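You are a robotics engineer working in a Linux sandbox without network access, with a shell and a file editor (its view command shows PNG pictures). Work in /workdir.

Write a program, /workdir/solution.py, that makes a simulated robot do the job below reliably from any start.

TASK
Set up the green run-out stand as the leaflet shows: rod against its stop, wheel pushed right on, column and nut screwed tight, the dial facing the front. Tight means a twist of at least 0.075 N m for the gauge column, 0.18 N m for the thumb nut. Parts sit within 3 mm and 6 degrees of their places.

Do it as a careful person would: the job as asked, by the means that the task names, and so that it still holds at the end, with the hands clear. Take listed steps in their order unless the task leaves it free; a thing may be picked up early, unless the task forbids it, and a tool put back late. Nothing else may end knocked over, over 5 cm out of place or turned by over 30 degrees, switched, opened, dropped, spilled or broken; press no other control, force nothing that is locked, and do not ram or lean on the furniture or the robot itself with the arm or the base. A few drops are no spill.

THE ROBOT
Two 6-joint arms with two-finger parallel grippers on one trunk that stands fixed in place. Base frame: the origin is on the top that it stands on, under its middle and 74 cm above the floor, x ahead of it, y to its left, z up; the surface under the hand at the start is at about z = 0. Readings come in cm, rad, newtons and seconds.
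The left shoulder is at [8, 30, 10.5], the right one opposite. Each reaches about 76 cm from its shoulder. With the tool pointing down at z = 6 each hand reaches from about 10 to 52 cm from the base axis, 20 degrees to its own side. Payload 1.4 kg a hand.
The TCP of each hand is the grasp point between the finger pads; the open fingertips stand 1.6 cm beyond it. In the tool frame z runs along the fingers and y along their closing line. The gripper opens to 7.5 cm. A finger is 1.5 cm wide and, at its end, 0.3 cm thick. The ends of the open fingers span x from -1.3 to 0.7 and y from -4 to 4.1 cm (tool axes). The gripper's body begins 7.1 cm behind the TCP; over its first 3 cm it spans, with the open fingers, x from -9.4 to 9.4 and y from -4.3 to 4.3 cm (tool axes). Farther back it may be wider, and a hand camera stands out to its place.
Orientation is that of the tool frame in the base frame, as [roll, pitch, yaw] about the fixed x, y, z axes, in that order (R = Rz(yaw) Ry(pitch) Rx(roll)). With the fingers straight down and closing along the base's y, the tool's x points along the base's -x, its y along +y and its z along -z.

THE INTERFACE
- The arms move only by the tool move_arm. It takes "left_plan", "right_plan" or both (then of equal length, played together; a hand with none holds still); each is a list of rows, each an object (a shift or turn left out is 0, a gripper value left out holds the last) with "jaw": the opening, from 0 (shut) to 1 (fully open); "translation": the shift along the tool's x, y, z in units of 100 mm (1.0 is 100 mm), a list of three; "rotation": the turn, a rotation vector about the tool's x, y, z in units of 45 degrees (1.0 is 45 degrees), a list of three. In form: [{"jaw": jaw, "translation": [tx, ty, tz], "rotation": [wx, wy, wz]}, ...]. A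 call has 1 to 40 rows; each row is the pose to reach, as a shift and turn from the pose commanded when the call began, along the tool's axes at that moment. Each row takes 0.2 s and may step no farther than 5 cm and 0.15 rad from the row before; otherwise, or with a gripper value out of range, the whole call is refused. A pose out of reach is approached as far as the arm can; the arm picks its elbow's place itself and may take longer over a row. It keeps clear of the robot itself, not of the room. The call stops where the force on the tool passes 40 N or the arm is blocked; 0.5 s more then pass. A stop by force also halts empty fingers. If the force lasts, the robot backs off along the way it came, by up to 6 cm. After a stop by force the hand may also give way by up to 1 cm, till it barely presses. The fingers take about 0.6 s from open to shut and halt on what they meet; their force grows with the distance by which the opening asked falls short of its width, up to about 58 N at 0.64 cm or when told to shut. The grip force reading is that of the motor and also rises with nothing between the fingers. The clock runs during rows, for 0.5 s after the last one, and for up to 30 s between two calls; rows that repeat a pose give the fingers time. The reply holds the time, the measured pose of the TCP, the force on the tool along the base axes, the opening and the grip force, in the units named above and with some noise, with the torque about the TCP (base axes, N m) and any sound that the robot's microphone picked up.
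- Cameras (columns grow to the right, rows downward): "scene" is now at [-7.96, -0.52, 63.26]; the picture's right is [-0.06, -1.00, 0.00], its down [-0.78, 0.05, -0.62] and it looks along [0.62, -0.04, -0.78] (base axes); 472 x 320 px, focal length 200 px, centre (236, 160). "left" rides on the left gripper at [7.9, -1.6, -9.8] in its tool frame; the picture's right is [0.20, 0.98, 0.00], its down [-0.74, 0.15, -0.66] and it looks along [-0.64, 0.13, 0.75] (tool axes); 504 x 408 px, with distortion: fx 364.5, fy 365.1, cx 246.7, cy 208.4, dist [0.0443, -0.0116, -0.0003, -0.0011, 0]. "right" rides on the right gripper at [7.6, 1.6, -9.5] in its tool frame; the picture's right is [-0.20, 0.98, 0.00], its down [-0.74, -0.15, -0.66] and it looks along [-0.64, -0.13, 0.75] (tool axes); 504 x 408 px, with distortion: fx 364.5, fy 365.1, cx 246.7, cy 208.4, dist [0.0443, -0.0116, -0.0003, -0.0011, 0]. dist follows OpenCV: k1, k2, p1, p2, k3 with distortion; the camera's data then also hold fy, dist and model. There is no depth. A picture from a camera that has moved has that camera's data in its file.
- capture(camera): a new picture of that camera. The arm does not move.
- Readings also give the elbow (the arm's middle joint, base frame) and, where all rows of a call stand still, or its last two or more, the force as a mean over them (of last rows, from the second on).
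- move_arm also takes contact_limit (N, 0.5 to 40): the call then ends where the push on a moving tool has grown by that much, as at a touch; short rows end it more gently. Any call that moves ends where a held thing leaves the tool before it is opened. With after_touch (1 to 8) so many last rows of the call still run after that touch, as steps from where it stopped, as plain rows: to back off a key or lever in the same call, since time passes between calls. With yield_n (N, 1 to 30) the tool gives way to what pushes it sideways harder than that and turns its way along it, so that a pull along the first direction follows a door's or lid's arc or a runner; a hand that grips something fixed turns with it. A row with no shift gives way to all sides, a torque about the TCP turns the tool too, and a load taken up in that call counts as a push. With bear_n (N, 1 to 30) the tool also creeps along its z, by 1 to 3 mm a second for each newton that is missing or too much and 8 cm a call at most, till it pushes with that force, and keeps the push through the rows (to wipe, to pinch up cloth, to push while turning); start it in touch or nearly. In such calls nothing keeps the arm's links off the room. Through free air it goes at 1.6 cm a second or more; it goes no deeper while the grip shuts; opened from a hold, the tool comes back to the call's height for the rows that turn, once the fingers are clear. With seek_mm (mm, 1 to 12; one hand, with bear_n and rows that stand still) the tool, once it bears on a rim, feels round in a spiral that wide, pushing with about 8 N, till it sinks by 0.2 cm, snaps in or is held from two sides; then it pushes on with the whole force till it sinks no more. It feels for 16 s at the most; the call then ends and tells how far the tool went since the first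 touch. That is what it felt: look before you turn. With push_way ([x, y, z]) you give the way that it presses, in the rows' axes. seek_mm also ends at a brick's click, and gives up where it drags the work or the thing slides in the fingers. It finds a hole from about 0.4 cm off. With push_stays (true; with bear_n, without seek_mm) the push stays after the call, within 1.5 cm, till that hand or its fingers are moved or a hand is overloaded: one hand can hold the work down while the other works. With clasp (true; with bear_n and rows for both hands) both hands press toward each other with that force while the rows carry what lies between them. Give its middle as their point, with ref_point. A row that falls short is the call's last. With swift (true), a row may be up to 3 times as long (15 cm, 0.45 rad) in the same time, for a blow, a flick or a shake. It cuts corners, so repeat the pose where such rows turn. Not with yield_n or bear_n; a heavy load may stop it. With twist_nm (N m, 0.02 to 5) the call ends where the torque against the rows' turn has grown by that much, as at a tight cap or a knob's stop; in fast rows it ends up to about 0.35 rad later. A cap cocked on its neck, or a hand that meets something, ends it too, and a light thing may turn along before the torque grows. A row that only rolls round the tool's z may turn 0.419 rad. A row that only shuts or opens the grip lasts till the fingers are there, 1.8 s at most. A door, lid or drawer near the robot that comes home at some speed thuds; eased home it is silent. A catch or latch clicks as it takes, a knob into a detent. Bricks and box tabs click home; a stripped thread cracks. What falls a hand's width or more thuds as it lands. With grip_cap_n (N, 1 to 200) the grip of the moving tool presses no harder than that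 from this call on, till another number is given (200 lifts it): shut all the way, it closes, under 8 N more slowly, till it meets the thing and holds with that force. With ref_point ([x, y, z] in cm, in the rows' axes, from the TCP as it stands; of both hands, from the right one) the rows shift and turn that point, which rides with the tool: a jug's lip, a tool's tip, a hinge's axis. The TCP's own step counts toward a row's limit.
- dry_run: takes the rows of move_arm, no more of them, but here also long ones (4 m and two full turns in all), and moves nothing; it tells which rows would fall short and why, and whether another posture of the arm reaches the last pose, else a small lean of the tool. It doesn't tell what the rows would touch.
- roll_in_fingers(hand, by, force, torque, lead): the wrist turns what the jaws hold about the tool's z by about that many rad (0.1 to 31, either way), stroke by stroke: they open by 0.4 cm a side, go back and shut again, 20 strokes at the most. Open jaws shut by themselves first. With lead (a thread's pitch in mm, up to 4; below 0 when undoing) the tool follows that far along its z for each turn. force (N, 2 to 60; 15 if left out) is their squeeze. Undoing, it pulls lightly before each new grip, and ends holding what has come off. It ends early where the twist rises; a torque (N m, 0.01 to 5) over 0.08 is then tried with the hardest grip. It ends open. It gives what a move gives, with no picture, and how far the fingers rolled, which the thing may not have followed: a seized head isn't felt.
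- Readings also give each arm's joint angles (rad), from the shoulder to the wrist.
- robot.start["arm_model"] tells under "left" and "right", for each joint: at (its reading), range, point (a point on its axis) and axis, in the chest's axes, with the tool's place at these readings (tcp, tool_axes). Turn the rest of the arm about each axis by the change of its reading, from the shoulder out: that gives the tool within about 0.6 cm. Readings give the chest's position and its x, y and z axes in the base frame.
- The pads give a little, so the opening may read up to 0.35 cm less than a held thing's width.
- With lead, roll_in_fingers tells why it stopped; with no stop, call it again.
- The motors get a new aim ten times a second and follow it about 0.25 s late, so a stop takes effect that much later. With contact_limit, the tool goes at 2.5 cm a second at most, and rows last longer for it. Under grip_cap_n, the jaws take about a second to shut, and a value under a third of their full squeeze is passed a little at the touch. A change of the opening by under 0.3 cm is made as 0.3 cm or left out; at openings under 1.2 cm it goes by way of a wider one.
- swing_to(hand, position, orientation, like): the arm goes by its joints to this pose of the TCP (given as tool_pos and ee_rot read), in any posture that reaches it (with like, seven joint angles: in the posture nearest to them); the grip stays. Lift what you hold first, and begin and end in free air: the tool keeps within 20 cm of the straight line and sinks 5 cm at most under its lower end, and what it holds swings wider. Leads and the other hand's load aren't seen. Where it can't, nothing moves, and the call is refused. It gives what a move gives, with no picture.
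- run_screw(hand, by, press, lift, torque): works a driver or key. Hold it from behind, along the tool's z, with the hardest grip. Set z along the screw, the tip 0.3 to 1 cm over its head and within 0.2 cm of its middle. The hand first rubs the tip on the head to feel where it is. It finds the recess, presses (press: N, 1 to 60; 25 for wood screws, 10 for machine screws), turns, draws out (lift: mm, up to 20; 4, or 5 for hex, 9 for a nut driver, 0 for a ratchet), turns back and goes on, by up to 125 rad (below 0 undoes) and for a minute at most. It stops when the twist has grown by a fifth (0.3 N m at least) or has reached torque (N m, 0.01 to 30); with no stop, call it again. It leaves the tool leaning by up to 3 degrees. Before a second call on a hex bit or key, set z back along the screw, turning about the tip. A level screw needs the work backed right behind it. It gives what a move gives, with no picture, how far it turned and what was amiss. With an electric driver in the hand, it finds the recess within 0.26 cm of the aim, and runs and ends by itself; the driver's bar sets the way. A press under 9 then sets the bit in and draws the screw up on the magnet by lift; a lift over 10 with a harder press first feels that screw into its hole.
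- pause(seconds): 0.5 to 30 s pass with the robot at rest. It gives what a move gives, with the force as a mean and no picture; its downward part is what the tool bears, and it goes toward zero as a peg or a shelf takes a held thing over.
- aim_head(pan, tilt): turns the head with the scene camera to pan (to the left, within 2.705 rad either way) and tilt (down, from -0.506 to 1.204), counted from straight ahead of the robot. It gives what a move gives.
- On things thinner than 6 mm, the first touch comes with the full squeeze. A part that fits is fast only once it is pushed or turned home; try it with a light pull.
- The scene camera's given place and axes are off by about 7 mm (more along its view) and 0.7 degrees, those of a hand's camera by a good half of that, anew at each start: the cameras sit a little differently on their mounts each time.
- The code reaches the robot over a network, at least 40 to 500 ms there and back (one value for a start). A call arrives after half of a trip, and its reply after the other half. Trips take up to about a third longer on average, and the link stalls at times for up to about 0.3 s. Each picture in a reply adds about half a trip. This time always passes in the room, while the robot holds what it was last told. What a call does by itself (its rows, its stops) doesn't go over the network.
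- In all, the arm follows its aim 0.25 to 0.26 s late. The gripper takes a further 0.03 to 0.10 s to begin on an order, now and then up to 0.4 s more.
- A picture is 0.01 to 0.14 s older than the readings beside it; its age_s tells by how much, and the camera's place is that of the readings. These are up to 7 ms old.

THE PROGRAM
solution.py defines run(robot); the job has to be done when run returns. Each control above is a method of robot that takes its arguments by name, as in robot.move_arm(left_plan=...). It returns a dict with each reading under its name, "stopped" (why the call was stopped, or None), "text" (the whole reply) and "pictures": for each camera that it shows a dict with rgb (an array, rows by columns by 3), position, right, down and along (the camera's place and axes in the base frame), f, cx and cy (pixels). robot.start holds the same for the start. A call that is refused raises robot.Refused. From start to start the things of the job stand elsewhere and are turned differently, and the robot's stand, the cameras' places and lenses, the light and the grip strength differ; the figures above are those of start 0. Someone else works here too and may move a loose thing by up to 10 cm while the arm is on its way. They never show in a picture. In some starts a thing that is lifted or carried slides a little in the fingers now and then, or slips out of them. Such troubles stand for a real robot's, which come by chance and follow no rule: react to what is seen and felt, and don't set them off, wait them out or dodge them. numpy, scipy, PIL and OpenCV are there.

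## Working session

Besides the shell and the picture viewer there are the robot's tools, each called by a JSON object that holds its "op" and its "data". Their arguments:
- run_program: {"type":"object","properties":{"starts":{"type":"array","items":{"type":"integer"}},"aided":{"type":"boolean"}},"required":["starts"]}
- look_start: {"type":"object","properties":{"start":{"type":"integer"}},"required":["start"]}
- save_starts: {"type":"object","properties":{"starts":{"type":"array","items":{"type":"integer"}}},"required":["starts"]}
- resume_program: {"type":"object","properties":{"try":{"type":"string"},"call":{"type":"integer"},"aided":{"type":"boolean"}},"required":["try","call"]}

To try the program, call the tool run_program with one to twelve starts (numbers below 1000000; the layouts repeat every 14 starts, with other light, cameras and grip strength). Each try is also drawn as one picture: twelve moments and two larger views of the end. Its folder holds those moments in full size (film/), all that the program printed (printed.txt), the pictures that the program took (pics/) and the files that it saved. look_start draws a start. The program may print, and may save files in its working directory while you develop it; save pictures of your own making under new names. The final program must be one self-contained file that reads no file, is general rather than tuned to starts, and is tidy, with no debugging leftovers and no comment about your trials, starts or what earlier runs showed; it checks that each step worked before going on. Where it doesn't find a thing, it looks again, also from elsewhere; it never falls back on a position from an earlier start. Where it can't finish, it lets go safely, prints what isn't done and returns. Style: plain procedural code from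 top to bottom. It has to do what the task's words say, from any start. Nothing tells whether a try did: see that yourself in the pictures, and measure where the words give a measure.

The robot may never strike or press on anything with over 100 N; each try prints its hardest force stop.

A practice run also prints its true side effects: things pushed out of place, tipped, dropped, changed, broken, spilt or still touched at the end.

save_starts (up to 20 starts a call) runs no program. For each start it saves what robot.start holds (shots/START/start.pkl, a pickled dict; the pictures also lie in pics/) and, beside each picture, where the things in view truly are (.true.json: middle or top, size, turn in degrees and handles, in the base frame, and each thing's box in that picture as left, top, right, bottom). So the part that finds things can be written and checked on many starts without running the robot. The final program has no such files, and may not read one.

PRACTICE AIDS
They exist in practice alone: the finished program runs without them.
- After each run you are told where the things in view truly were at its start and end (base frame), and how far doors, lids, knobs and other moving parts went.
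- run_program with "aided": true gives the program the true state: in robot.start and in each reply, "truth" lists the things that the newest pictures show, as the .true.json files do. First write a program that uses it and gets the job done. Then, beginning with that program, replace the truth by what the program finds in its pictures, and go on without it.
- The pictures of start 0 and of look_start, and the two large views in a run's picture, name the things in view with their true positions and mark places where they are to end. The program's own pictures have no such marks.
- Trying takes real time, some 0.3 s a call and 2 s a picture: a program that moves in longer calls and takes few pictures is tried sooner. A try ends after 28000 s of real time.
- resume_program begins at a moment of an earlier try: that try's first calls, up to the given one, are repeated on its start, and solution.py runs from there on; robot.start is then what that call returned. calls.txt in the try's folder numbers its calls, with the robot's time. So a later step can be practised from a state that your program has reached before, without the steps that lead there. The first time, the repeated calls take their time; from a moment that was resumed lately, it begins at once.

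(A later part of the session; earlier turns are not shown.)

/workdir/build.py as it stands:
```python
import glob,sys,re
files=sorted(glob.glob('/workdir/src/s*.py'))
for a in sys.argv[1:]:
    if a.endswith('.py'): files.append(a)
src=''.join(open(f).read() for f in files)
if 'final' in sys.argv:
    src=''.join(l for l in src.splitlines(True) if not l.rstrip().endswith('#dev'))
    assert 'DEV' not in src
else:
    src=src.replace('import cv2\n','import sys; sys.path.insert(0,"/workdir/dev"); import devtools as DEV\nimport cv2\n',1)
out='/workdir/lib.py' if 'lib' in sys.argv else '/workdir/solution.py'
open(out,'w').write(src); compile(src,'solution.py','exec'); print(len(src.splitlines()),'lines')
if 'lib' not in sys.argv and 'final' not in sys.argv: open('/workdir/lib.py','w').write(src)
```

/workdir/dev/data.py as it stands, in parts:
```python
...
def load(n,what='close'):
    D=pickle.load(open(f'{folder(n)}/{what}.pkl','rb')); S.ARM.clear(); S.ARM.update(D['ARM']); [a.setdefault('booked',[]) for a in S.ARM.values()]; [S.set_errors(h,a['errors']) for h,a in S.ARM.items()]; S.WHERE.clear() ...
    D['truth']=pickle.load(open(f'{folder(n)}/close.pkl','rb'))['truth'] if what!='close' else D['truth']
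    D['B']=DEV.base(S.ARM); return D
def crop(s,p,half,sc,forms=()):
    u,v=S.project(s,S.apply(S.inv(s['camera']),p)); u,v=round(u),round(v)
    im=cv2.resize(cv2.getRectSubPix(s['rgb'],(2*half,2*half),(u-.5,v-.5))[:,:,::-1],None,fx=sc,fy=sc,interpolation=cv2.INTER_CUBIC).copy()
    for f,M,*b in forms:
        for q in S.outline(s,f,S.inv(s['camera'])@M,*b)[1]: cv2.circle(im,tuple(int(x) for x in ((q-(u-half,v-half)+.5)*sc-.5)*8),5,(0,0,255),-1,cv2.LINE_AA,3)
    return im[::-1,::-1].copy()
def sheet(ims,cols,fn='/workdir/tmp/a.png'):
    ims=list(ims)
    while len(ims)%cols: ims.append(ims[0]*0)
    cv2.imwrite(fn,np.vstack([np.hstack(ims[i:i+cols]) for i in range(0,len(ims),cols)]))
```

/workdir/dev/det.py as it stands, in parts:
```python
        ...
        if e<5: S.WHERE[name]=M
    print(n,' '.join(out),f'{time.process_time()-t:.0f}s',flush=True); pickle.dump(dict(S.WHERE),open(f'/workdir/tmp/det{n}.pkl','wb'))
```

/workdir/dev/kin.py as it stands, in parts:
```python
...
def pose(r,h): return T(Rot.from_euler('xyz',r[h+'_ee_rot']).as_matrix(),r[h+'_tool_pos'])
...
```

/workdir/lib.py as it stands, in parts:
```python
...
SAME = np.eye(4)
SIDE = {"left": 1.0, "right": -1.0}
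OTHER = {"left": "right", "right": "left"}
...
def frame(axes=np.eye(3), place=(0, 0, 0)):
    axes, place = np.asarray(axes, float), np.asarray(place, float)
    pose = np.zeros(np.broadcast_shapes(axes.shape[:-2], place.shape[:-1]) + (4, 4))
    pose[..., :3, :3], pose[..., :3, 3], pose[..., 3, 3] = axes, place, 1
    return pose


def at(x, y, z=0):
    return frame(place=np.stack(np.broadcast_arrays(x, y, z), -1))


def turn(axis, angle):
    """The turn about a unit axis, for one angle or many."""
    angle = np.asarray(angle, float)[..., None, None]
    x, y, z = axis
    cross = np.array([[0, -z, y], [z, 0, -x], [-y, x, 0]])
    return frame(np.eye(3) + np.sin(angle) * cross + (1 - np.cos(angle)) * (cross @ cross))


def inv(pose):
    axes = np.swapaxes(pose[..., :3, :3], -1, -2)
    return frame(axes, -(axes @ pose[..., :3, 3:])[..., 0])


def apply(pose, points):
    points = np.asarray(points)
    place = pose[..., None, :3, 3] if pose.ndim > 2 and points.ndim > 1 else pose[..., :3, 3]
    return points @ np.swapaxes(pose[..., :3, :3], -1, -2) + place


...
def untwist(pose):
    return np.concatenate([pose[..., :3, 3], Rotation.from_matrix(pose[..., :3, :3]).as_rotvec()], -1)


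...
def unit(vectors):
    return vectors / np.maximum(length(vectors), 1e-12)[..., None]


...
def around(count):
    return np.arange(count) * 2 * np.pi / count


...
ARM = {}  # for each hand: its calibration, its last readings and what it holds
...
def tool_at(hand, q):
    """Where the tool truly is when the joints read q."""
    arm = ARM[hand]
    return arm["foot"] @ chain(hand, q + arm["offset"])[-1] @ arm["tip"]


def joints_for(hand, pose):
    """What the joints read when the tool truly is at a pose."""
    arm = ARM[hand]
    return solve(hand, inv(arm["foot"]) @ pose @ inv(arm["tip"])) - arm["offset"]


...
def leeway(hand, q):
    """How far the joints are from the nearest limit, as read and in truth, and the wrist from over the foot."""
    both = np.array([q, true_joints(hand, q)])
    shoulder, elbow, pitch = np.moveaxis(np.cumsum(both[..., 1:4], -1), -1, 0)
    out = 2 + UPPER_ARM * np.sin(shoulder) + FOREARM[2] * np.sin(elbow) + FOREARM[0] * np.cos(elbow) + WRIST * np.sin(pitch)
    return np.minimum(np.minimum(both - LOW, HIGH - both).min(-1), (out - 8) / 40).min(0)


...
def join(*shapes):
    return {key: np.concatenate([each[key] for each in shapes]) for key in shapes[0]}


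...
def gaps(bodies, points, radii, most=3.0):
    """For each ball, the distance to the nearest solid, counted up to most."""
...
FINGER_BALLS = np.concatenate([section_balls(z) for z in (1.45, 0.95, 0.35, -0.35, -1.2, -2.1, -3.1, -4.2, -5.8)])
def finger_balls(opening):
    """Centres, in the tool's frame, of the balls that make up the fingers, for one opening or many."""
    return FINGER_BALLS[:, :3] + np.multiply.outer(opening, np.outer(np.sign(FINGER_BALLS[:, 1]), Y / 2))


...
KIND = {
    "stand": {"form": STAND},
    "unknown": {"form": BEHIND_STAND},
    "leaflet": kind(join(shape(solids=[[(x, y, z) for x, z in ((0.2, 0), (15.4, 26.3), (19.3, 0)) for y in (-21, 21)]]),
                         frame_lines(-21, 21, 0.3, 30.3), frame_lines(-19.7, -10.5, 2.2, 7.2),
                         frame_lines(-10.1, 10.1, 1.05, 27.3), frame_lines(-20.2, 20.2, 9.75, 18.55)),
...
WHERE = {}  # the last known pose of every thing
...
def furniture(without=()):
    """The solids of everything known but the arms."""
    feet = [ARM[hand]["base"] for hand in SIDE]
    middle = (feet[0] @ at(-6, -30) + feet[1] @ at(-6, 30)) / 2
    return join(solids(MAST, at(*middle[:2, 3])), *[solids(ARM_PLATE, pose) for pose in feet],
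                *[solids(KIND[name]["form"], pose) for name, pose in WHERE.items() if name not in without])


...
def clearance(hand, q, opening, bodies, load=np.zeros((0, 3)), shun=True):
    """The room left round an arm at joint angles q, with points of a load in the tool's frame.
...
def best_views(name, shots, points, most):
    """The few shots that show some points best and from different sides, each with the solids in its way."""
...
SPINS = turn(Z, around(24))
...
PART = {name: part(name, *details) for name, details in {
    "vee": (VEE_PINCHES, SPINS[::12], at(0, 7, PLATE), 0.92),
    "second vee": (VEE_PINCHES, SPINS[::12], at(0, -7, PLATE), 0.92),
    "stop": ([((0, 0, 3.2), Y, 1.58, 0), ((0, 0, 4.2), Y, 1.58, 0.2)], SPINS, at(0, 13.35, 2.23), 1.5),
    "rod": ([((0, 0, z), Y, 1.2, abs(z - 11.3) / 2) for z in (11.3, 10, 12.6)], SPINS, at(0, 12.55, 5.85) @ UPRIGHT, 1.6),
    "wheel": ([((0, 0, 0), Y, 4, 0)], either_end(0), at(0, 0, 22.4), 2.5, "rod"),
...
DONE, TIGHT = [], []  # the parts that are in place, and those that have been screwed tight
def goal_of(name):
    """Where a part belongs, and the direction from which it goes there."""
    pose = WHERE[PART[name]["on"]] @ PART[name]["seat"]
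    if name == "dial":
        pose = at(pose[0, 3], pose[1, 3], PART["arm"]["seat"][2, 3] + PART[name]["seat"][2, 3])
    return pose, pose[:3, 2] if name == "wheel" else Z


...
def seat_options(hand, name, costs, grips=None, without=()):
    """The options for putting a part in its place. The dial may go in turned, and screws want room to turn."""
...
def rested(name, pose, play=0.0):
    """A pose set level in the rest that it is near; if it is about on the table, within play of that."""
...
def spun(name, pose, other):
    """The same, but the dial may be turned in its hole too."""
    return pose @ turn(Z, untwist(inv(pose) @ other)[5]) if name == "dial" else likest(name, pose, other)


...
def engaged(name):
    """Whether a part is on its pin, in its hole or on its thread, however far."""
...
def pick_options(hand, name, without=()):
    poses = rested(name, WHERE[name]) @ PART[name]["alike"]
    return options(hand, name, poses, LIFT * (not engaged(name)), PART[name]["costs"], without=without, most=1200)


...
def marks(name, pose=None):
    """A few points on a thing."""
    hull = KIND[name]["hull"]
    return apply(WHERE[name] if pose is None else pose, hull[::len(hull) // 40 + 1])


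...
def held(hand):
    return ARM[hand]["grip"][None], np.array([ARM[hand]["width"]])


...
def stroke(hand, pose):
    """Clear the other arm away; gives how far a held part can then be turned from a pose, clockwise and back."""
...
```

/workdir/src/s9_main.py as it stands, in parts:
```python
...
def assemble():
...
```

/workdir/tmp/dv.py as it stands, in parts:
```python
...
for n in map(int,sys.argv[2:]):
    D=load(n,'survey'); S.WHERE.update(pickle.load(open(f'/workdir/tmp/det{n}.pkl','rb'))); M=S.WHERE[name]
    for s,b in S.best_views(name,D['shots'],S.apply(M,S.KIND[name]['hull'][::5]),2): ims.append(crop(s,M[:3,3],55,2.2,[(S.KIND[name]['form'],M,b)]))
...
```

View /workdir/tmp/a.png

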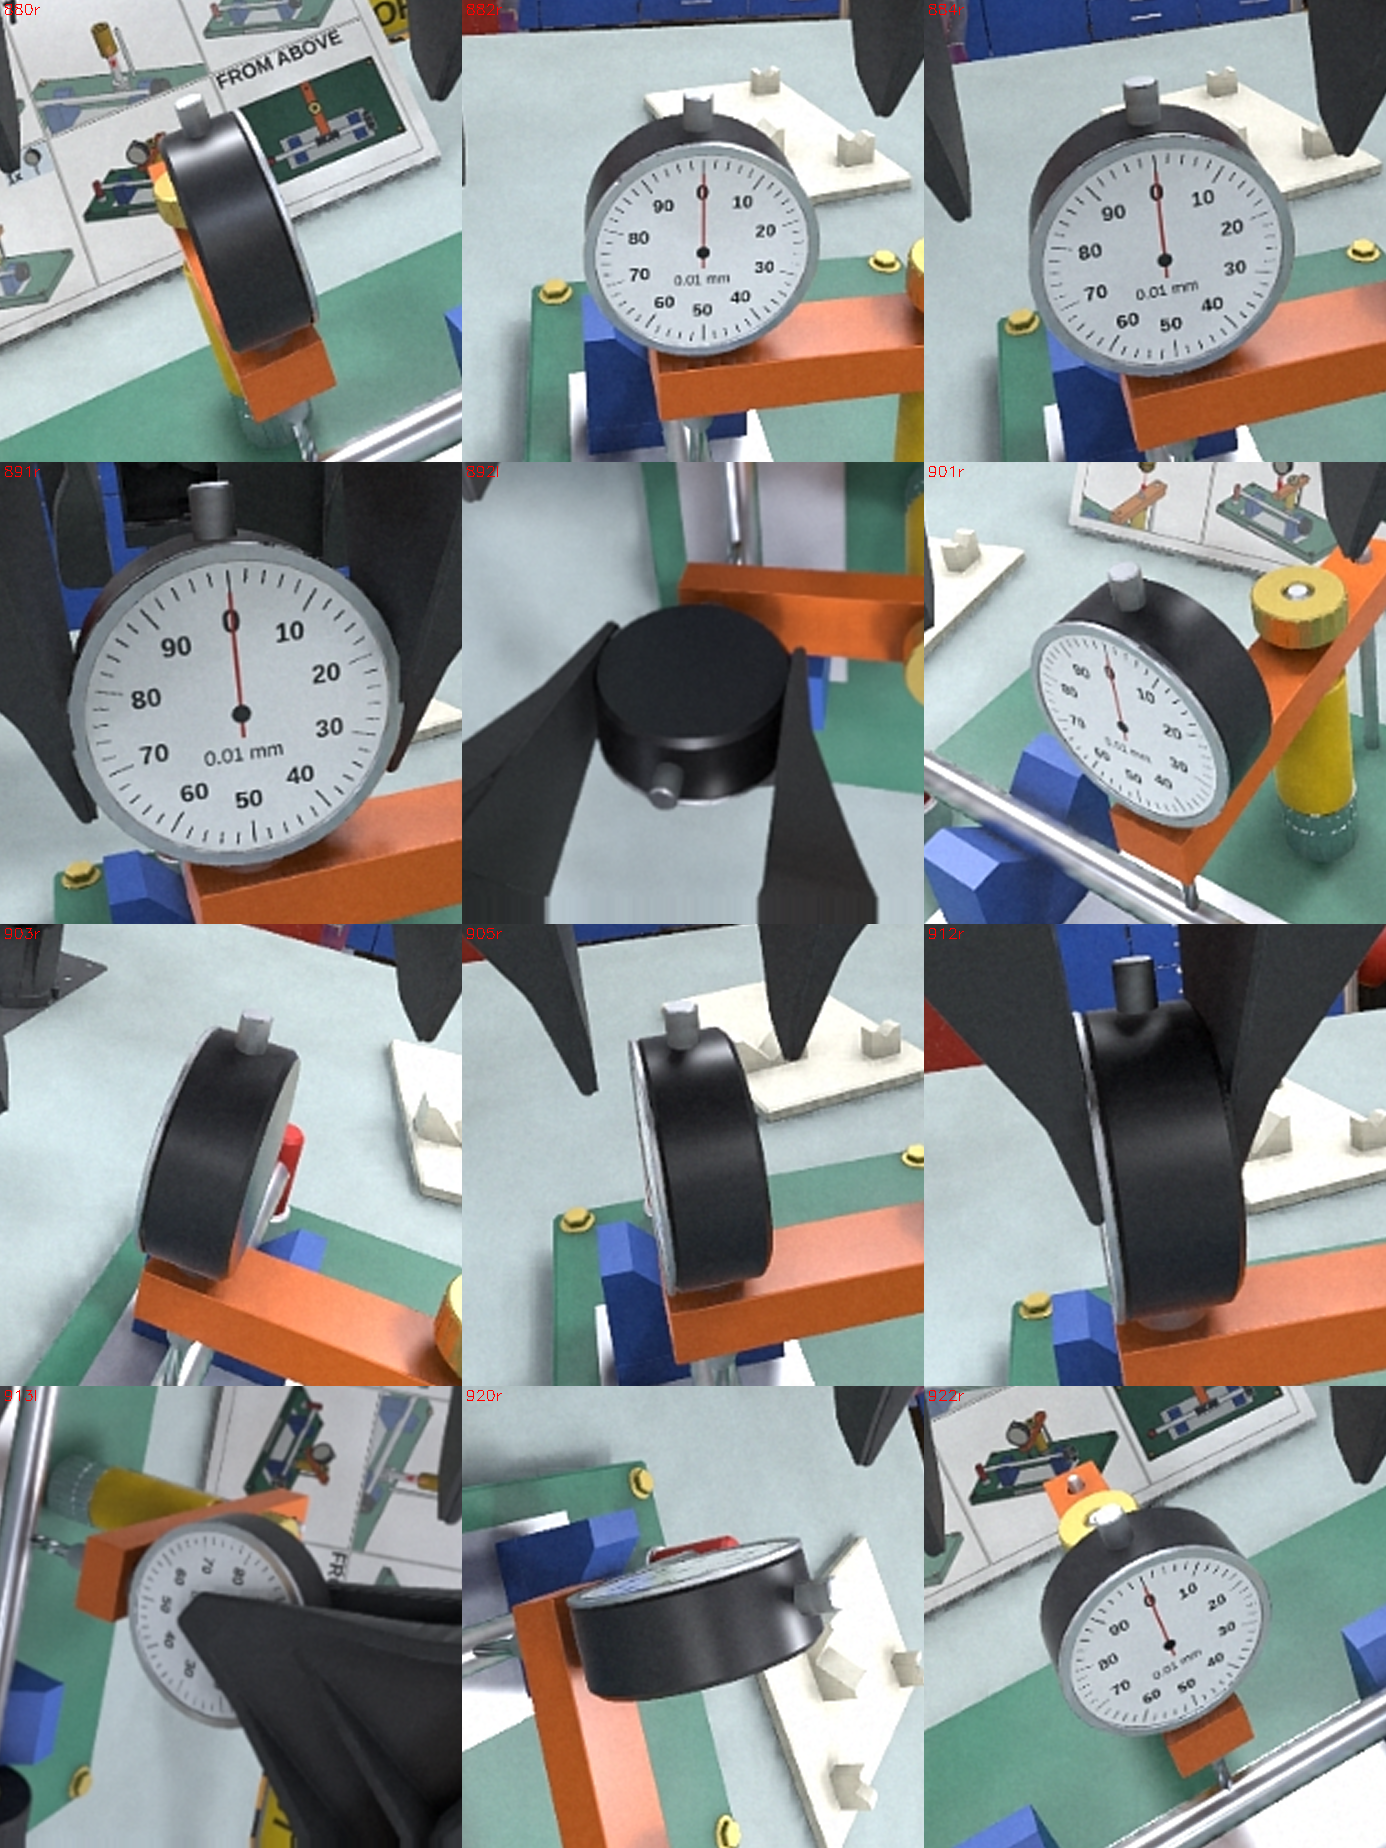

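```bash
cd /workdir && export OMP_NUM_THREADS=1 OPENBLAS_NUM_THREADS=1 && python - <<'E'
import sys; sys.path.insert(0,'tmp'); from sub import sub
sub('s3','[(0.15, -7.6), (0.15, -5.9), (0.39, -5.7), (0.39, -3), (0.7, -3), (0.7, -2.55)]','[(0.15, -7.45), (0.15, -5.9), (0.39, -5.7), (0.39, -3.2), (0.7, -3.2), (0.7, -2.55)]')
sub('s8a','at(-7, 0, 4.4), 4.6, "arm"','at(-7, 0, 4.6), 4.3, "arm"')
E
cat > dev/pl.py <<'E'
from data import *; import time
DEV.say=lambda *a:None; DEV.keep=lambda *a,**k:None
out=[]
def pick(name,step):
    h=step['hand']; A=S.ARM[h]; A.update(grip=S.PART[name]['grips'][step['grip']],width=S.PART[name]['widths'][step['grip']],holds=name)
    out.append(f"{name[:3]}:{h[0]}{step['cost']:.1f}/{np.degrees(np.arccos(-step['tool'][2,2])):.0f}")
def put_down(h,name,place): S.WHERE[name]=place; S.ARM[h]['holds']=None; out[-1]+='+'
def insert(h,name):
    if S.engaged(name): return
    c,T=S.seat_options(h,name,np.zeros(1),S.held(h)); out[-1]+=f">{np.degrees(np.arccos(-T[0,2,2])):.0f}"
    S.WHERE[name]=S.spun(name,S.goal_of(name)[0],T[0]@S.ARM[h]['grip'])
def screw(h,name):
    a,b=S.stroke(h,S.WHERE[name]); out[-1]+=f"s{b-a:.1f}"; S.TIGHT.append(name)
def drive(h,path,**k):
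    S.WHERE['dial']=S.tool_at(h,path[-1])@S.ARM[h]['grip']
def swivel(h):
    sw(h) if False else None
    goal=S.goal_of('dial')[0]; pose=S.spun('dial',goal,S.WHERE['dial']); w=S.untwist(S.inv(pose)@goal)[5]+2*np.pi*np.array([0,-1,1]); p=np.clip(w,*S.stroke(h,pose)); a=p[abs(w-p).argmin()]
    S.WHERE['dial']=pose@S.turn(S.Z,a); out[-1]+=f"t{w[0]:.1f}/{a:.1f}"
def release(h): S.ARM[h].update(holds=None,booked=[])
S.look=lambda n:None; S.park=lambda h:None; S.pick=pick; S.put_down=put_down; S.insert=insert; S.screw=screw; S.swivel=swivel; S.release=release; S.let_go=release; S.print=lambda *a:out.append('!')
for n in [int(a) for a in sys.argv[1:] if a.isdigit()]:
    D=load(n,'survey'); S.WHERE.update(pickle.load(open(f'/workdir/tmp/det{n}.pkl','rb'))); out.clear(); S.DONE.clear(); S.TIGHT.clear()
    for A in S.ARM.values(): A['q']=np.array([-0.8,-0.35,1.45,1.3,np.pi/2,0])
    t=time.process_time()
    try: S.assemble()
    except S.Trouble as e: out.append(str(e))
    print(n,' '.join(out),f'{time.process_time()-t:.0f}s',flush=True)
E
python build.py lib; (python dev/pl.py 0 1 2 3 4 5 6 > tmp/p1.txt 2>&1 &  python dev/pl.py 7 8 9 10 11 12 13 > tmp/p2.txt 2>&1; wait); cat tmp/p1.txt tmp/p2.txt
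```

```text
1908 lines
0 dia:r8.5/10+ vee:l1.9/0>0 sec:l2.3/20>20 sto:r1.8/20>20 rod:l1.7/18>18 whe:l3.7/10>31 col:l13.3/23+ col:l6.2/37+ col:r0.9/0>0s1.8 sle:r1.8/30>30 arm:r3.6/20>20 nut:r3.6/20>20s3.0 dia:r4.5/30>60t1.3/0.4 dia:r1.5/30t1.0/1.0 28s
1 vee:l1.4/10>10 sec:r2.2/20>20 sto:r2.5/30>30 rod:l1.7/0>15 whe:l2.7/0>30 col:r12.4/7+ col:r6.2/37+ col:l1.2/10>10s1.8 sle:l2.0/30>30 arm:r4.3/30>30 nut:l4.5/20>20s2.8 dia:r3.2/41>50t-0.5/-0.2 dia:l1.6/30t-0.4/-0.4 25s
2 vee:l1.4/0>0 sec:l2.6/20>20 sto:r2.8/40>40 rod:l1.4/0>15 whe:l2.6/0>15 col:r17.6/7+ col:r12.3/3+ col:r5.9/37+ col:l1.4/10>10s1.8 sle:r2.2/40>40 arm:l10.2/20+ arm:l4.9/10>10 nut:l3.9/20>20s3.2 dia:r5.0/30>63t0.8/0.1 dia:l1.5/30t0.7/0.7 27s
3 vee:l1.6/0>0 sec:r2.3/20>20 sto:r1.8/20>20 rod:l1.4/10>18 whe:l3.2/10>31 col:r12.2/3+ col:r5.5/37+ col:r1.3/10>10s2.0 sle:r1.7/30>30 arm:r8.6/0+ arm:r4.7/10>10 nut:r3.8/20>20s2.9 dia:r10.1/18+ dia:r3.1/20>70t0.0/0.0 25s
4 vee:r1.4/10>10 sec:r1.7/10>10 sto:r1.6/20>20 rod:r2.9/33>30 whe:r4.5/30>30 col:r0.8/0>0s1.3 sle:r1.8/20>20 arm:r7.8/0+ arm:r3.6/10>10 nut:r3.0/10>10s4.0 dia:r6.4/20>72t2.4/0.4 dia:r3.5/20t2.0/2.0 19s
5 vee:l1.8/0>0 sec:l2.6/0>0 sto:r3.1/40>40 rod:l2.8/31>18 whe:l2.6/0>15 col:r6.4/37+ col:l1.6/20>20s3.8 sle:l1.5/20>20 arm:r7.8/10+ arm:l3.4/20>20 nut:l3.4/10>10s3.8 dia:r4.7/15>70t1.0/0.0 dia:l1.4/30t1.0/1.0 22s
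6 vee:l1.6/10>10 sec:l2.2/20>20 sto:r1.8/20>20 rod:l1.6/10>18 whe:l3.8/10>31 col:r1.3/0>0s1.8 sle:r1.7/30>30 arm:l8.7/20+ arm:r3.7/20>20 nut:r4.0/20>20s2.7 dia:r5.3/30>63t1.0/0.2 dia:r1.5/30t0.8/0.8 18s
7 vee:l1.7/10>10 sec:l2.1/20>20 sto:r2.1/30>30 rod:l1.2/10>18 whe:l2.8/0>30 col:r17.8/15+ col:r12.6/17+ col:r6.0/37+ col:r1.8/10>10s1.9 sle:r1.8/30>30 dia:r7.1/12+ arm:r4.0/30>30 nut:l3.8/20>20s2.8 dia:r2.9/30>60t0.0/0.0 32s
8 vee:l1.9/20>20 sec:l5.7/30+ sec:l1.9/10>10 sto:r2.1/30>30 rod:l1.5/18>18 whe:l3.1/0>30 col:r1.6/10>10s1.9 sle:r1.8/30>30 dia:r9.4/15+ arm:r3.9/30>30 nut:l4.0/20>20s2.6 dia:l4.6/30>60t-1.3/-0.4 dia:l1.5/30t-1.0/-1.0 21s
9 ! ! ! ! ! ! ! ! ! the dial could not be moved where it should go 29s
10 vee:l1.5/10>10 sec:l1.9/20>20 sto:r1.9/20>20 rod:l1.6/15>15 whe:l3.2/0>30 col:r12.8/15+ col:r5.4/37+ col:r1.2/10>10s2.2 sle:r2.2/30>30 arm:r3.7/20>20 nut:r3.7/20>20s2.9 dia:r4.1/30>60t1.3/0.5 dia:r1.4/30t0.8/0.8 23s
11 vee:l1.8/0>0 sec:l1.6/10>10 sto:r2.6/40>40 rod:l1.6/0>15 whe:l2.6/0>30 col:r12.3/3+ col:r5.7/37+ col:l0.9/0>0s1.8 sle:r2.1/30>30 dia:r6.5/19+ arm:r9.3/0+ arm:l3.7/20>20 nut:l3.6/20>20s3.2 dia:r2.9/30>60t0.0/0.0 27s
12 vee:l1.4/10>10 sec:l1.4/10>10 sto:l2.1/20>20 rod:l1.8/18>10 whe:l2.7/10>10 col:r6.1/37+ col:l1.3/10>10s0.7 sle:l1.4/20>20 arm:l8.0/0+ arm:l3.3/20>20 nut:l2.9/10>10s4.0 dia:l7.1/10>80t2.6/0.0 dia:l7.2/30t2.6/2.5 dia:l1.3/20t0.1/0.1 25s
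13 ! ! ! ! ! ! ! ! ! the dial could not be moved where it should go 15s
```

```bash
cd /workdir && export OMP_NUM_THREADS=1 OPENBLAS_NUM_THREADS=1 && cat > tmp/t2.py <<'E'
import sys; sys.path.insert(0,'/workdir/dev')
from data import *
ims=[]
for n in (9,13):
    D=load(n,'survey'); S.WHERE.update(pickle.load(open(f'/workdir/tmp/det{n}.pkl','rb')))
    M=S.WHERE['dial']; print(n,'dial in right base',S.inv(S.ARM['right']['base'])@M, D['truth']['dial'], S.ARM['right']['base'][:2,3],S.ARM['left']['base'][:2,3])
    print({k:(S.inv(S.ARM['right']['base'])@v)[:2,3].round(0) for k,v in S.WHERE.items()})
    for s in D['shots']: s['images']={}
    for s,b in S.best_views('dial',D['shots'],S.marks('dial'),3): ims.append(crop(s,M[:3,3],100,2,[(S.KIND['dial']['form'],M)]))
sheet(ims,3)
E
python tmp/t2.py
```

```text
9 dial in right base [[-0.96   0.111  0.258  7.266]
 [-0.281 -0.348 -0.894  3.873]
 [-0.01  -0.931  0.365  2.612]
 [ 0.     0.     0.     1.   ]] {'name': 'dial gauge', 'centre': [12.7, -24.8, 2.0], 'size': [5.2, 2.0, 10.9], 'yaw': 106.0, 'tilt': 70, 'foot_top_z': [-2.3, 6.4]} [-24.016 -27.091] [-24.071  33.967]
{'stand': array([24., 27.]), 'leaflet': array([47., 26.]), 'cradle': array([41., 62.]), 'board': array([31., -6.]), 'vee': array([17., 70.]), 'second vee': array([42., 29.]), 'stop': array([25., -6.]), 'wheel': array([37., 58.]), 'rod': array([46., 73.]), 'sleeve': array([41., -5.]), 'nut': array([11., 16.]), 'arm': array([13., 27.]), 'column': array([13., 10.]), 'dial': array([7., 4.])}
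13 dial in right base [[ 0.01  -0.921 -0.39   7.397]
 [-0.001  0.39  -0.921 -2.637]
 [ 1.     0.01   0.003  1.095]
 [ 0.     0.     0.     1.   ]] {'name': 'dial gauge', 'centre': [14.1, -31.2, 1.0], 'size': [5.2, 2.0, 10.9], 'yaw': -23.0, 'tilt': 90, 'foot_top_z': [0.0, 2.0]} [-23.995 -26.863] [-23.874  33.594]
{'stand': array([24., 27.]), 'leaflet': array([44., 14.]), 'cradle': array([31., 60.]), 'board': array([33., -4.]), 'vee': array([ 3., 40.]), 'second vee': array([54., 48.]), 'stop': array([29., -3.]), 'wheel': array([30., 55.]), 'rod': array([29., 73.]), 'sleeve': array([ 24., -13.]), 'nut': array([28.,  5.]), 'arm': array([ 4., 18.]), 'column': array([21., -3.]), 'dial': array([ 7., -3.])}
```

View /workdir/tmp/a.png

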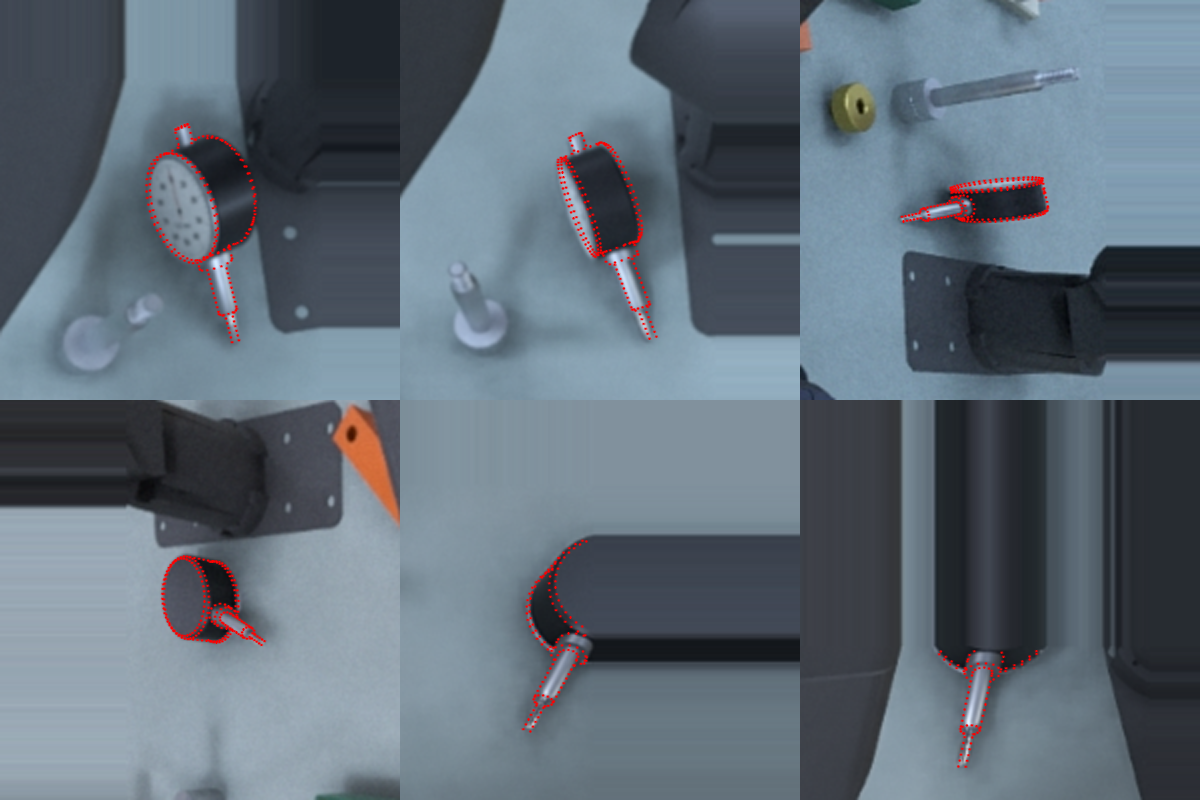

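```bash
cd /workdir && export OMP_NUM_THREADS=1 OPENBLAS_NUM_THREADS=1 && cat > tmp/t2.py <<'E'
import sys; sys.path.insert(0,'/workdir/dev')
from data import *
from lib import *
sets={'rim':[((0,0,0),apply(turn(X,a),Y),5.25,0) for a in np.arange(-1.125,1.13,0.225)],
 'face':[((0,y,z),X,2,0.1) for y,z in ((0,0.8),(1.2,0),(-1.2,0),(0,-1.2))],
 'stem':[((0,0,z),apply(turn(Z,a),Y),0.78,0) for z in (-3.9,-4.8) for a in np.arange(-1.3,1.6,0.26)]}
def part2(name,pinches):
    grips,widths,lab=[],[],[]
    for k,(point,axis,width,cost) in enumerate(pinches):
        across=unit(np.cross(axis,[0.3,0.5,0.81])); centre=frame(np.array([np.cross(axis,across),axis,across]).T,point)
        for flip in (SAME,turn(Z,np.pi)):
            for x,z in ((0,1.3),(-.1,.95),(-.3,-.1)):
                grips+=list(at(x,0,z)@turn(Y,around(36))@flip@inv(centre)); widths+=[width]*36; lab+=[k]*36
    grips,widths=np.array(grips),np.array(widths)
    f=gaps(KIND[name]['form'],apply(inv(grips),finger_balls(widths)),FINGER_BALLS[:,3]).min(1)>-0.1
    return grips[f],widths[f],np.array(lab)[f]
for n in (9,13):
    D=load(n,'survey'); S.WHERE.update(pickle.load(open(f'/workdir/tmp/det{n}.pkl','rb')))
    M=rested('dial',WHERE['dial'])
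    for k,p in sets.items():
        G,W,L=part2('dial',p); T=M@inv(G)
        for hand in SIDE:
            ARM[OTHER[hand]]['q']=np.array([-0.8,-0.35,1.45,1.3,np.pi/2,0])
            q=joints_for(hand,T); q2=joints_for(hand,T@at(0,0,-4.5)); q3=joints_for(hand,at(0,0,3.5)@T); lee=np.minimum(np.minimum(leeway(hand,q),leeway(hand,q2)),leeway(hand,q3)); ok=(lee>0.04)&(T[:,2,2]<0)
            if not ok.any(): print(n,k,hand,'no reach',lee.max()); continue
            B=furniture(('dial','column'))
            c=clearance(hand,q[ok],W[ok]+1.4,B,shun=False); c3=clearance(hand,q3[ok],W[ok],B,shun=False); cc=np.minimum(c,c3+.3); i=np.argsort(-cc)[:2]
            for j in i: print(n,k,hand,ok.sum(),'clear',c[j].round(2),c3[j].round(2),'pinch',L[ok][j],'z',T[ok][j][:3,2].round(2),'x',T[ok][j][:3,0].round(2),'lee',lee[ok][j].round(2))
E
python tmp/t2.py
```

```text
9 rim left 83 clear -1.92 0.42 pinch 2 z [-0.02 -0.96 -0.29] x [-1.   -0.    0.08] lee 0.48
9 rim left 83 clear -1.96 0.57 pinch 2 z [-0.02 -0.96 -0.29] x [-1.   -0.    0.08] lee 0.49
9 rim right 134 clear -1.49 -1.63 pinch 5 z [ 0.08  0.94 -0.34] x [-0.99  0.03 -0.14] lee 0.04
9 rim right 134 clear -1.57 -1.39 pinch 6 z [-0.34  0.76 -0.56] x [-0.93 -0.38  0.05] lee 0.05
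9 face left 78 clear -0.23 0.3 pinch 3 z [ 0.23 -0.73 -0.65] x [-0.18  0.62 -0.76] lee 0.85
9 face left 78 clear -0.23 0.36 pinch 2 z [ 0.23 -0.73 -0.65] x [-0.18  0.62 -0.76] lee 0.86
9 face right 170 clear -0.09 0.16 pinch 0 z [-0.22  0.74 -0.64] x [-0.19  0.61  0.77] lee 0.1
9 face right 170 clear -0.24 0.02 pinch 0 z [-0.22  0.74 -0.64] x [-0.19  0.61  0.77] lee 0.11
9 stem left 220 clear 0.46 0.38 pinch 11 z [ 0.18 -0.61 -0.77] x [-0.22  0.74 -0.64] lee 0.87
9 stem left 220 clear 0.36 3.0 pinch 10 z [-0.07 -0.63 -0.77] x [-0.3   0.75 -0.59] lee 0.87
9 stem right 235 clear 0.57 1.95 pinch 10 z [-0.24 -0.   -0.97] x [ 0.18 -0.98 -0.04] lee 0.18
9 stem right 235 clear 0.54 1.55 pinch 10 z [-0.21 -0.17 -0.96] x [ 0.22 -0.97  0.12] lee 0.19
13 rim left 74 clear -3.12 -1.23 pinch 4 z [-0.49 -0.69 -0.52] x [ 0.3   0.43 -0.85] lee 0.5
13 rim left 74 clear -3.39 -1.43 pinch 4 z [-0.49 -0.69 -0.52] x [ 0.3   0.43 -0.85] lee 0.49
13 rim right 259 clear 0.3 -0.05 pinch 8 z [-0.08  0.28 -0.96] x [-0.27  0.92  0.29] lee 0.18
13 rim right 259 clear 0.22 -0.07 pinch 7 z [-0.03  0.49 -0.87] x [-0.05  0.87  0.49] lee 0.22
13 face left 24 clear -5.48 -3.3 pinch 1 z [-0.56 -0.83 -0.  ] x [-0.83  0.56 -0.  ] lee 0.43
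13 face left 24 clear -5.48 -2.33 pinch 0 z [-0.56 -0.83 -0.  ] x [-0.83  0.56 -0.  ] lee 0.43
13 face right 32 clear -6.12 -2.62 pinch 3 z [ 0.41  0.91 -0.  ] x [ 0.91 -0.41  0.  ] lee 0.06
13 face right 32 clear -6.44 -2.94 pinch 2 z [ 0.9   0.43 -0.  ] x [-0.43  0.9  -0.  ] lee 0.12
13 stem left 360 clear -0.26 1.26 pinch 17 z [-0.25 -0.6  -0.76] x [ 0.29  0.7  -0.65] lee 0.45
13 stem left 360 clear -0.46 1.04 pinch 17 z [-0.25 -0.6  -0.76] x [ 0.29  0.7  -0.65] lee 0.45
13 stem right 319 clear 0.39 2.21 pinch 16 z [-0.25  0.08 -0.97] x [-0.38 -0.93  0.02] lee 0.17
13 stem right 319 clear 0.39 1.71 pinch 4 z [-0.25  0.08 -0.97] x [-0.38 -0.93  0.02] lee 0.16
```

```bash
cd /workdir && export OMP_NUM_THREADS=1 OPENBLAS_NUM_THREADS=1 && python - <<'E'
import sys; sys.path.insert(0,'tmp'); from sub import sub
sub('s8a','across = Y if axis[0] else X','across = np.eye(3)[abs(axis).argmin()]')
sub('s8a','''for angle in (-0.9, -0.45, 0, 0.45, 0.9)]
             + [((0, y, z), X, 2, 0.1) for y, z in ((0, 0.8), (1.2, 0), (-1.2, 0))] + [((0, 0, -4), Y, 0.78, 2.5)], [SAME],''','''for angle in (-0.9, -0.68, -0.4, 0, 0.4, 0.68, 0.9)]
             + [((0, y, z), X, 2, 0.1) for y, z in ((0, 0.8), (1.2, 0), (-1.2, 0))]
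             + [((0, 0, -4), apply(turn(Z, angle), Y), 0.78, 4) for angle in (-1.3, -0.26, 0, 0.26, 1.3, 1.57)],
             [SAME],''')
sub('s8a','''        spins = (leeway(hand, joints_for(hand, goal @ SPINS @ inv(goal) @ tools[:, None])) > 0.04).sum(1)
        totals = totals + 12 * (1 + tools[:, 2, 2]) + 12 / (spins + 0.1) - 1.5
''','''        some = np.isfinite(totals)
        turned = goal @ SPINS @ inv(goal) @ tools[some, None]
        free = leeway(hand, joints_for(hand, turned)) > 0.04
        if free.any():
            fingers = finger_balls((grips or (None, PART[name]["widths"]))[1][some] + 1)[np.nonzero(free)[0]]
            free[free] = gaps(furniture((name, *without)), apply(turned[free], fingers), FINGER_BALLS[:, 3], 0.5).min(1) > 0.05
        totals[some] += 12 * (1 + tools[some, 2, 2]) + 16 / (free.sum(1) + 0.1) - 2
''')
sub('s9','''    """Whether no hand could take a loose part once the parts before it are in place."""
    now = dict(WHERE)
    for earlier in list(PART)[:list(PART).index(name)]:
        WHERE[earlier] = goal_of(earlier)[0]
    costs = [pick_options(hand, name, list(PART)[list(PART).index(name):])[0].min() for hand in SIDE]
    WHERE.clear()
    WHERE.update(now)
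    return min(costs) == np.inf
''','''    """Whether a loose part can be taken now, but not once the parts before it are in place."""
    now, order = dict(WHERE), list(PART)
    for earlier in order[:order.index(name)]:
        WHERE[earlier] = goal_of(earlier)[0]
    later = min(pick_options(hand, name, order[order.index(name):])[0].min() for hand in SIDE)
    WHERE.clear()
    WHERE.update(now)
    return later == np.inf and min(pick_options(hand, name, order)[0].min() for hand in SIDE) < np.inf
''')
E
python build.py lib; (python dev/pl.py 0 1 2 3 4 5 6 > tmp/p1.txt 2>&1 &  python dev/pl.py 7 8 9 10 11 12 13 > tmp/p2.txt 2>&1; wait); cat tmp/p1.txt tmp/p2.txt
```

```text
1915 lines
0 dia:r8.4/0+ vee:l1.9/0>0 sec:l2.3/20>20 sto:r1.8/20>20 rod:l1.7/18>18 whe:l3.7/10>31 col:l13.9/23+ col:l6.0/37+ col:r1.1/10>10s4.0 sle:r1.8/30>30 arm:r3.6/20>20 nut:r3.5/20>20s3.0 dia:l5.4/0>90t-1.8/-0.2 dia:r1.6/30t-1.6/-1.6 31s
1 vee:l1.4/10>10 sec:r2.2/20>20 sto:r2.5/30>30 rod:l1.7/0>15 whe:l2.7/0>30 col:r16.4/3+ col:l11.9/7+ col:l5.2/37+ col:l1.2/10>10s4.0 sle:l2.0/30>30 arm:r4.3/30>30 nut:l4.4/20>20s2.8 dia:r3.2/41>50t-0.5/-0.2 dia:l1.6/30t-0.4/-0.4 28s
2 vee:l1.4/0>0 sec:l2.6/20>20 sto:r2.8/40>40 rod:l1.4/0>15 whe:l2.6/0>15 col:r13.5/3+ col:r6.1/37+ col:l1.4/20>20s3.8 sle:r2.2/40>40 arm:l8.8/20+ arm:l3.5/20>20 nut:l3.7/20>20s3.2 dia:r5.0/30>63t0.8/0.1 dia:l1.5/30t0.7/0.7 23s
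3 vee:l1.6/0>0 sec:r2.3/20>20 sto:r1.8/20>20 rod:l1.4/10>18 whe:l3.2/10>31 col:r18.9/16+ col:r5.7/37+ col:r1.1/10>10s4.0 sle:r1.7/30>30 arm:r7.8/0+ arm:r3.6/20>20 nut:r3.6/20>20s2.9 dia:r11.2/18+ dia:r2.8/30>60t0.0/0.0 26s
4 vee:r1.4/10>10 sec:r1.7/10>10 sto:r1.6/20>20 rod:r2.9/33>30 whe:r4.5/30>30 col:r0.7/10>10s4.0 sle:r1.8/20>20 arm:r8.8/0+ arm:r4.1/10>10 nut:r2.7/10>10s4.0 dia:r6.3/10>81t2.4/0.1 dia:r3.6/20t2.3/0.1 dia:r3.6/30t2.2/0.1 dia:r3.6/20t2.2/2.2 25s
5 vee:l1.8/0>0 sec:l2.6/0>0 sto:r3.1/40>40 rod:l2.8/31>18 whe:l2.6/0>15 col:r6.2/37+ col:l1.4/20>20s3.8 sle:l1.5/20>20 arm:r8.0/0+ arm:l4.0/20>20 nut:l3.1/10>10s3.8 dia:r4.7/15>70t1.0/0.0 dia:l1.4/30t1.0/1.0 21s
6 vee:l1.6/10>10 sec:l2.2/20>20 sto:r1.8/20>20 rod:l1.6/10>18 whe:l3.8/10>31 col:r1.2/10>10s4.0 sle:r1.7/30>30 arm:l8.8/20+ arm:r3.7/20>20 nut:r3.9/20>20s2.7 dia:r5.3/20>75t1.3/0.1 dia:r1.6/30t1.2/1.2 18s
7 vee:l1.7/10>10 sec:l2.1/20>20 sto:r2.1/30>30 rod:l1.2/10>18 whe:l2.8/0>30 col:r13.7/15+ col:r6.3/37+ col:r1.7/20>20s3.4 sle:r1.8/30>30 dia:r6.8/11+ arm:r4.0/30>30 nut:l3.7/20>20s2.8 dia:r3.0/30>60t0.0/0.0 29s
8 vee:l1.9/20>20 sec:l5.2/30+ sec:l1.9/10>10 sto:r2.1/30>30 rod:l1.5/18>18 whe:l3.1/0>30 col:r1.6/10>10s2.0 sle:r1.8/30>30 dia:r9.2/15+ arm:r3.9/30>30 nut:l3.9/20>20s2.6 dia:l4.6/30>60t-1.3/-0.4 dia:l1.5/30t-1.0/-1.0 22s
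9 vee:l1.6/10>10 sec:r2.9/20>20 sto:r1.8/20>20 rod:l1.9/15>15 whe:l3.5/10>31 col:r1.4/10>10s4.0 sle:r1.8/30>30 arm:l4.1/30>30 nut:r3.7/20>20s2.8 ! ! ! ! ! ! ! ! ! the dial could not be moved where it should go 44s
10 vee:l1.5/10>10 sec:l1.9/20>20 sto:r1.9/20>20 rod:l1.6/15>15 whe:l3.2/0>30 col:r13.0/15+ col:r5.4/37+ col:r1.2/10>10s4.0 sle:r2.2/30>30 arm:r3.7/20>20 nut:r3.5/20>20s2.9 dia:r4.1/30>60t1.3/0.5 dia:r1.4/30t0.8/0.8 25s
11 vee:l1.8/0>0 sec:l1.6/10>10 sto:r2.6/40>40 rod:l1.6/0>15 whe:l2.6/0>30 col:r12.4/3+ col:r5.6/37+ col:l0.8/10>10s4.0 sle:r2.1/30>30 dia:r6.7/19+ arm:r9.5/10+ arm:l3.5/20>20 nut:l3.4/20>20s3.2 dia:r3.5/20>70t0.0/0.0 26s
12 vee:l1.4/10>10 sec:l1.4/10>10 sto:l2.1/20>20 rod:l1.8/18>10 whe:l2.7/10>10 col:r5.7/37+ col:l0.8/10>10s4.0 sle:l1.4/20>20 arm:l7.8/0+ arm:l3.2/10>10 nut:l2.7/10>10s4.0 dia:l7.1/10>80t2.6/0.0 dia:l7.2/30t2.6/2.5 dia:l1.3/20t0.1/0.1 27s
13 vee:l1.7/20>20 sec:l3.4/30>30 sto:r1.8/20>20 rod:l1.5/10>18 whe:l3.3/10>31 col:r1.1/10>10s4.0 sle:r1.6/30>30 arm:r3.9/20>20 nut:r3.4/20>20s2.9 dia:r6.1/20>75t1.3/0.2 dia:r1.5/30t1.2/1.2 19s
```

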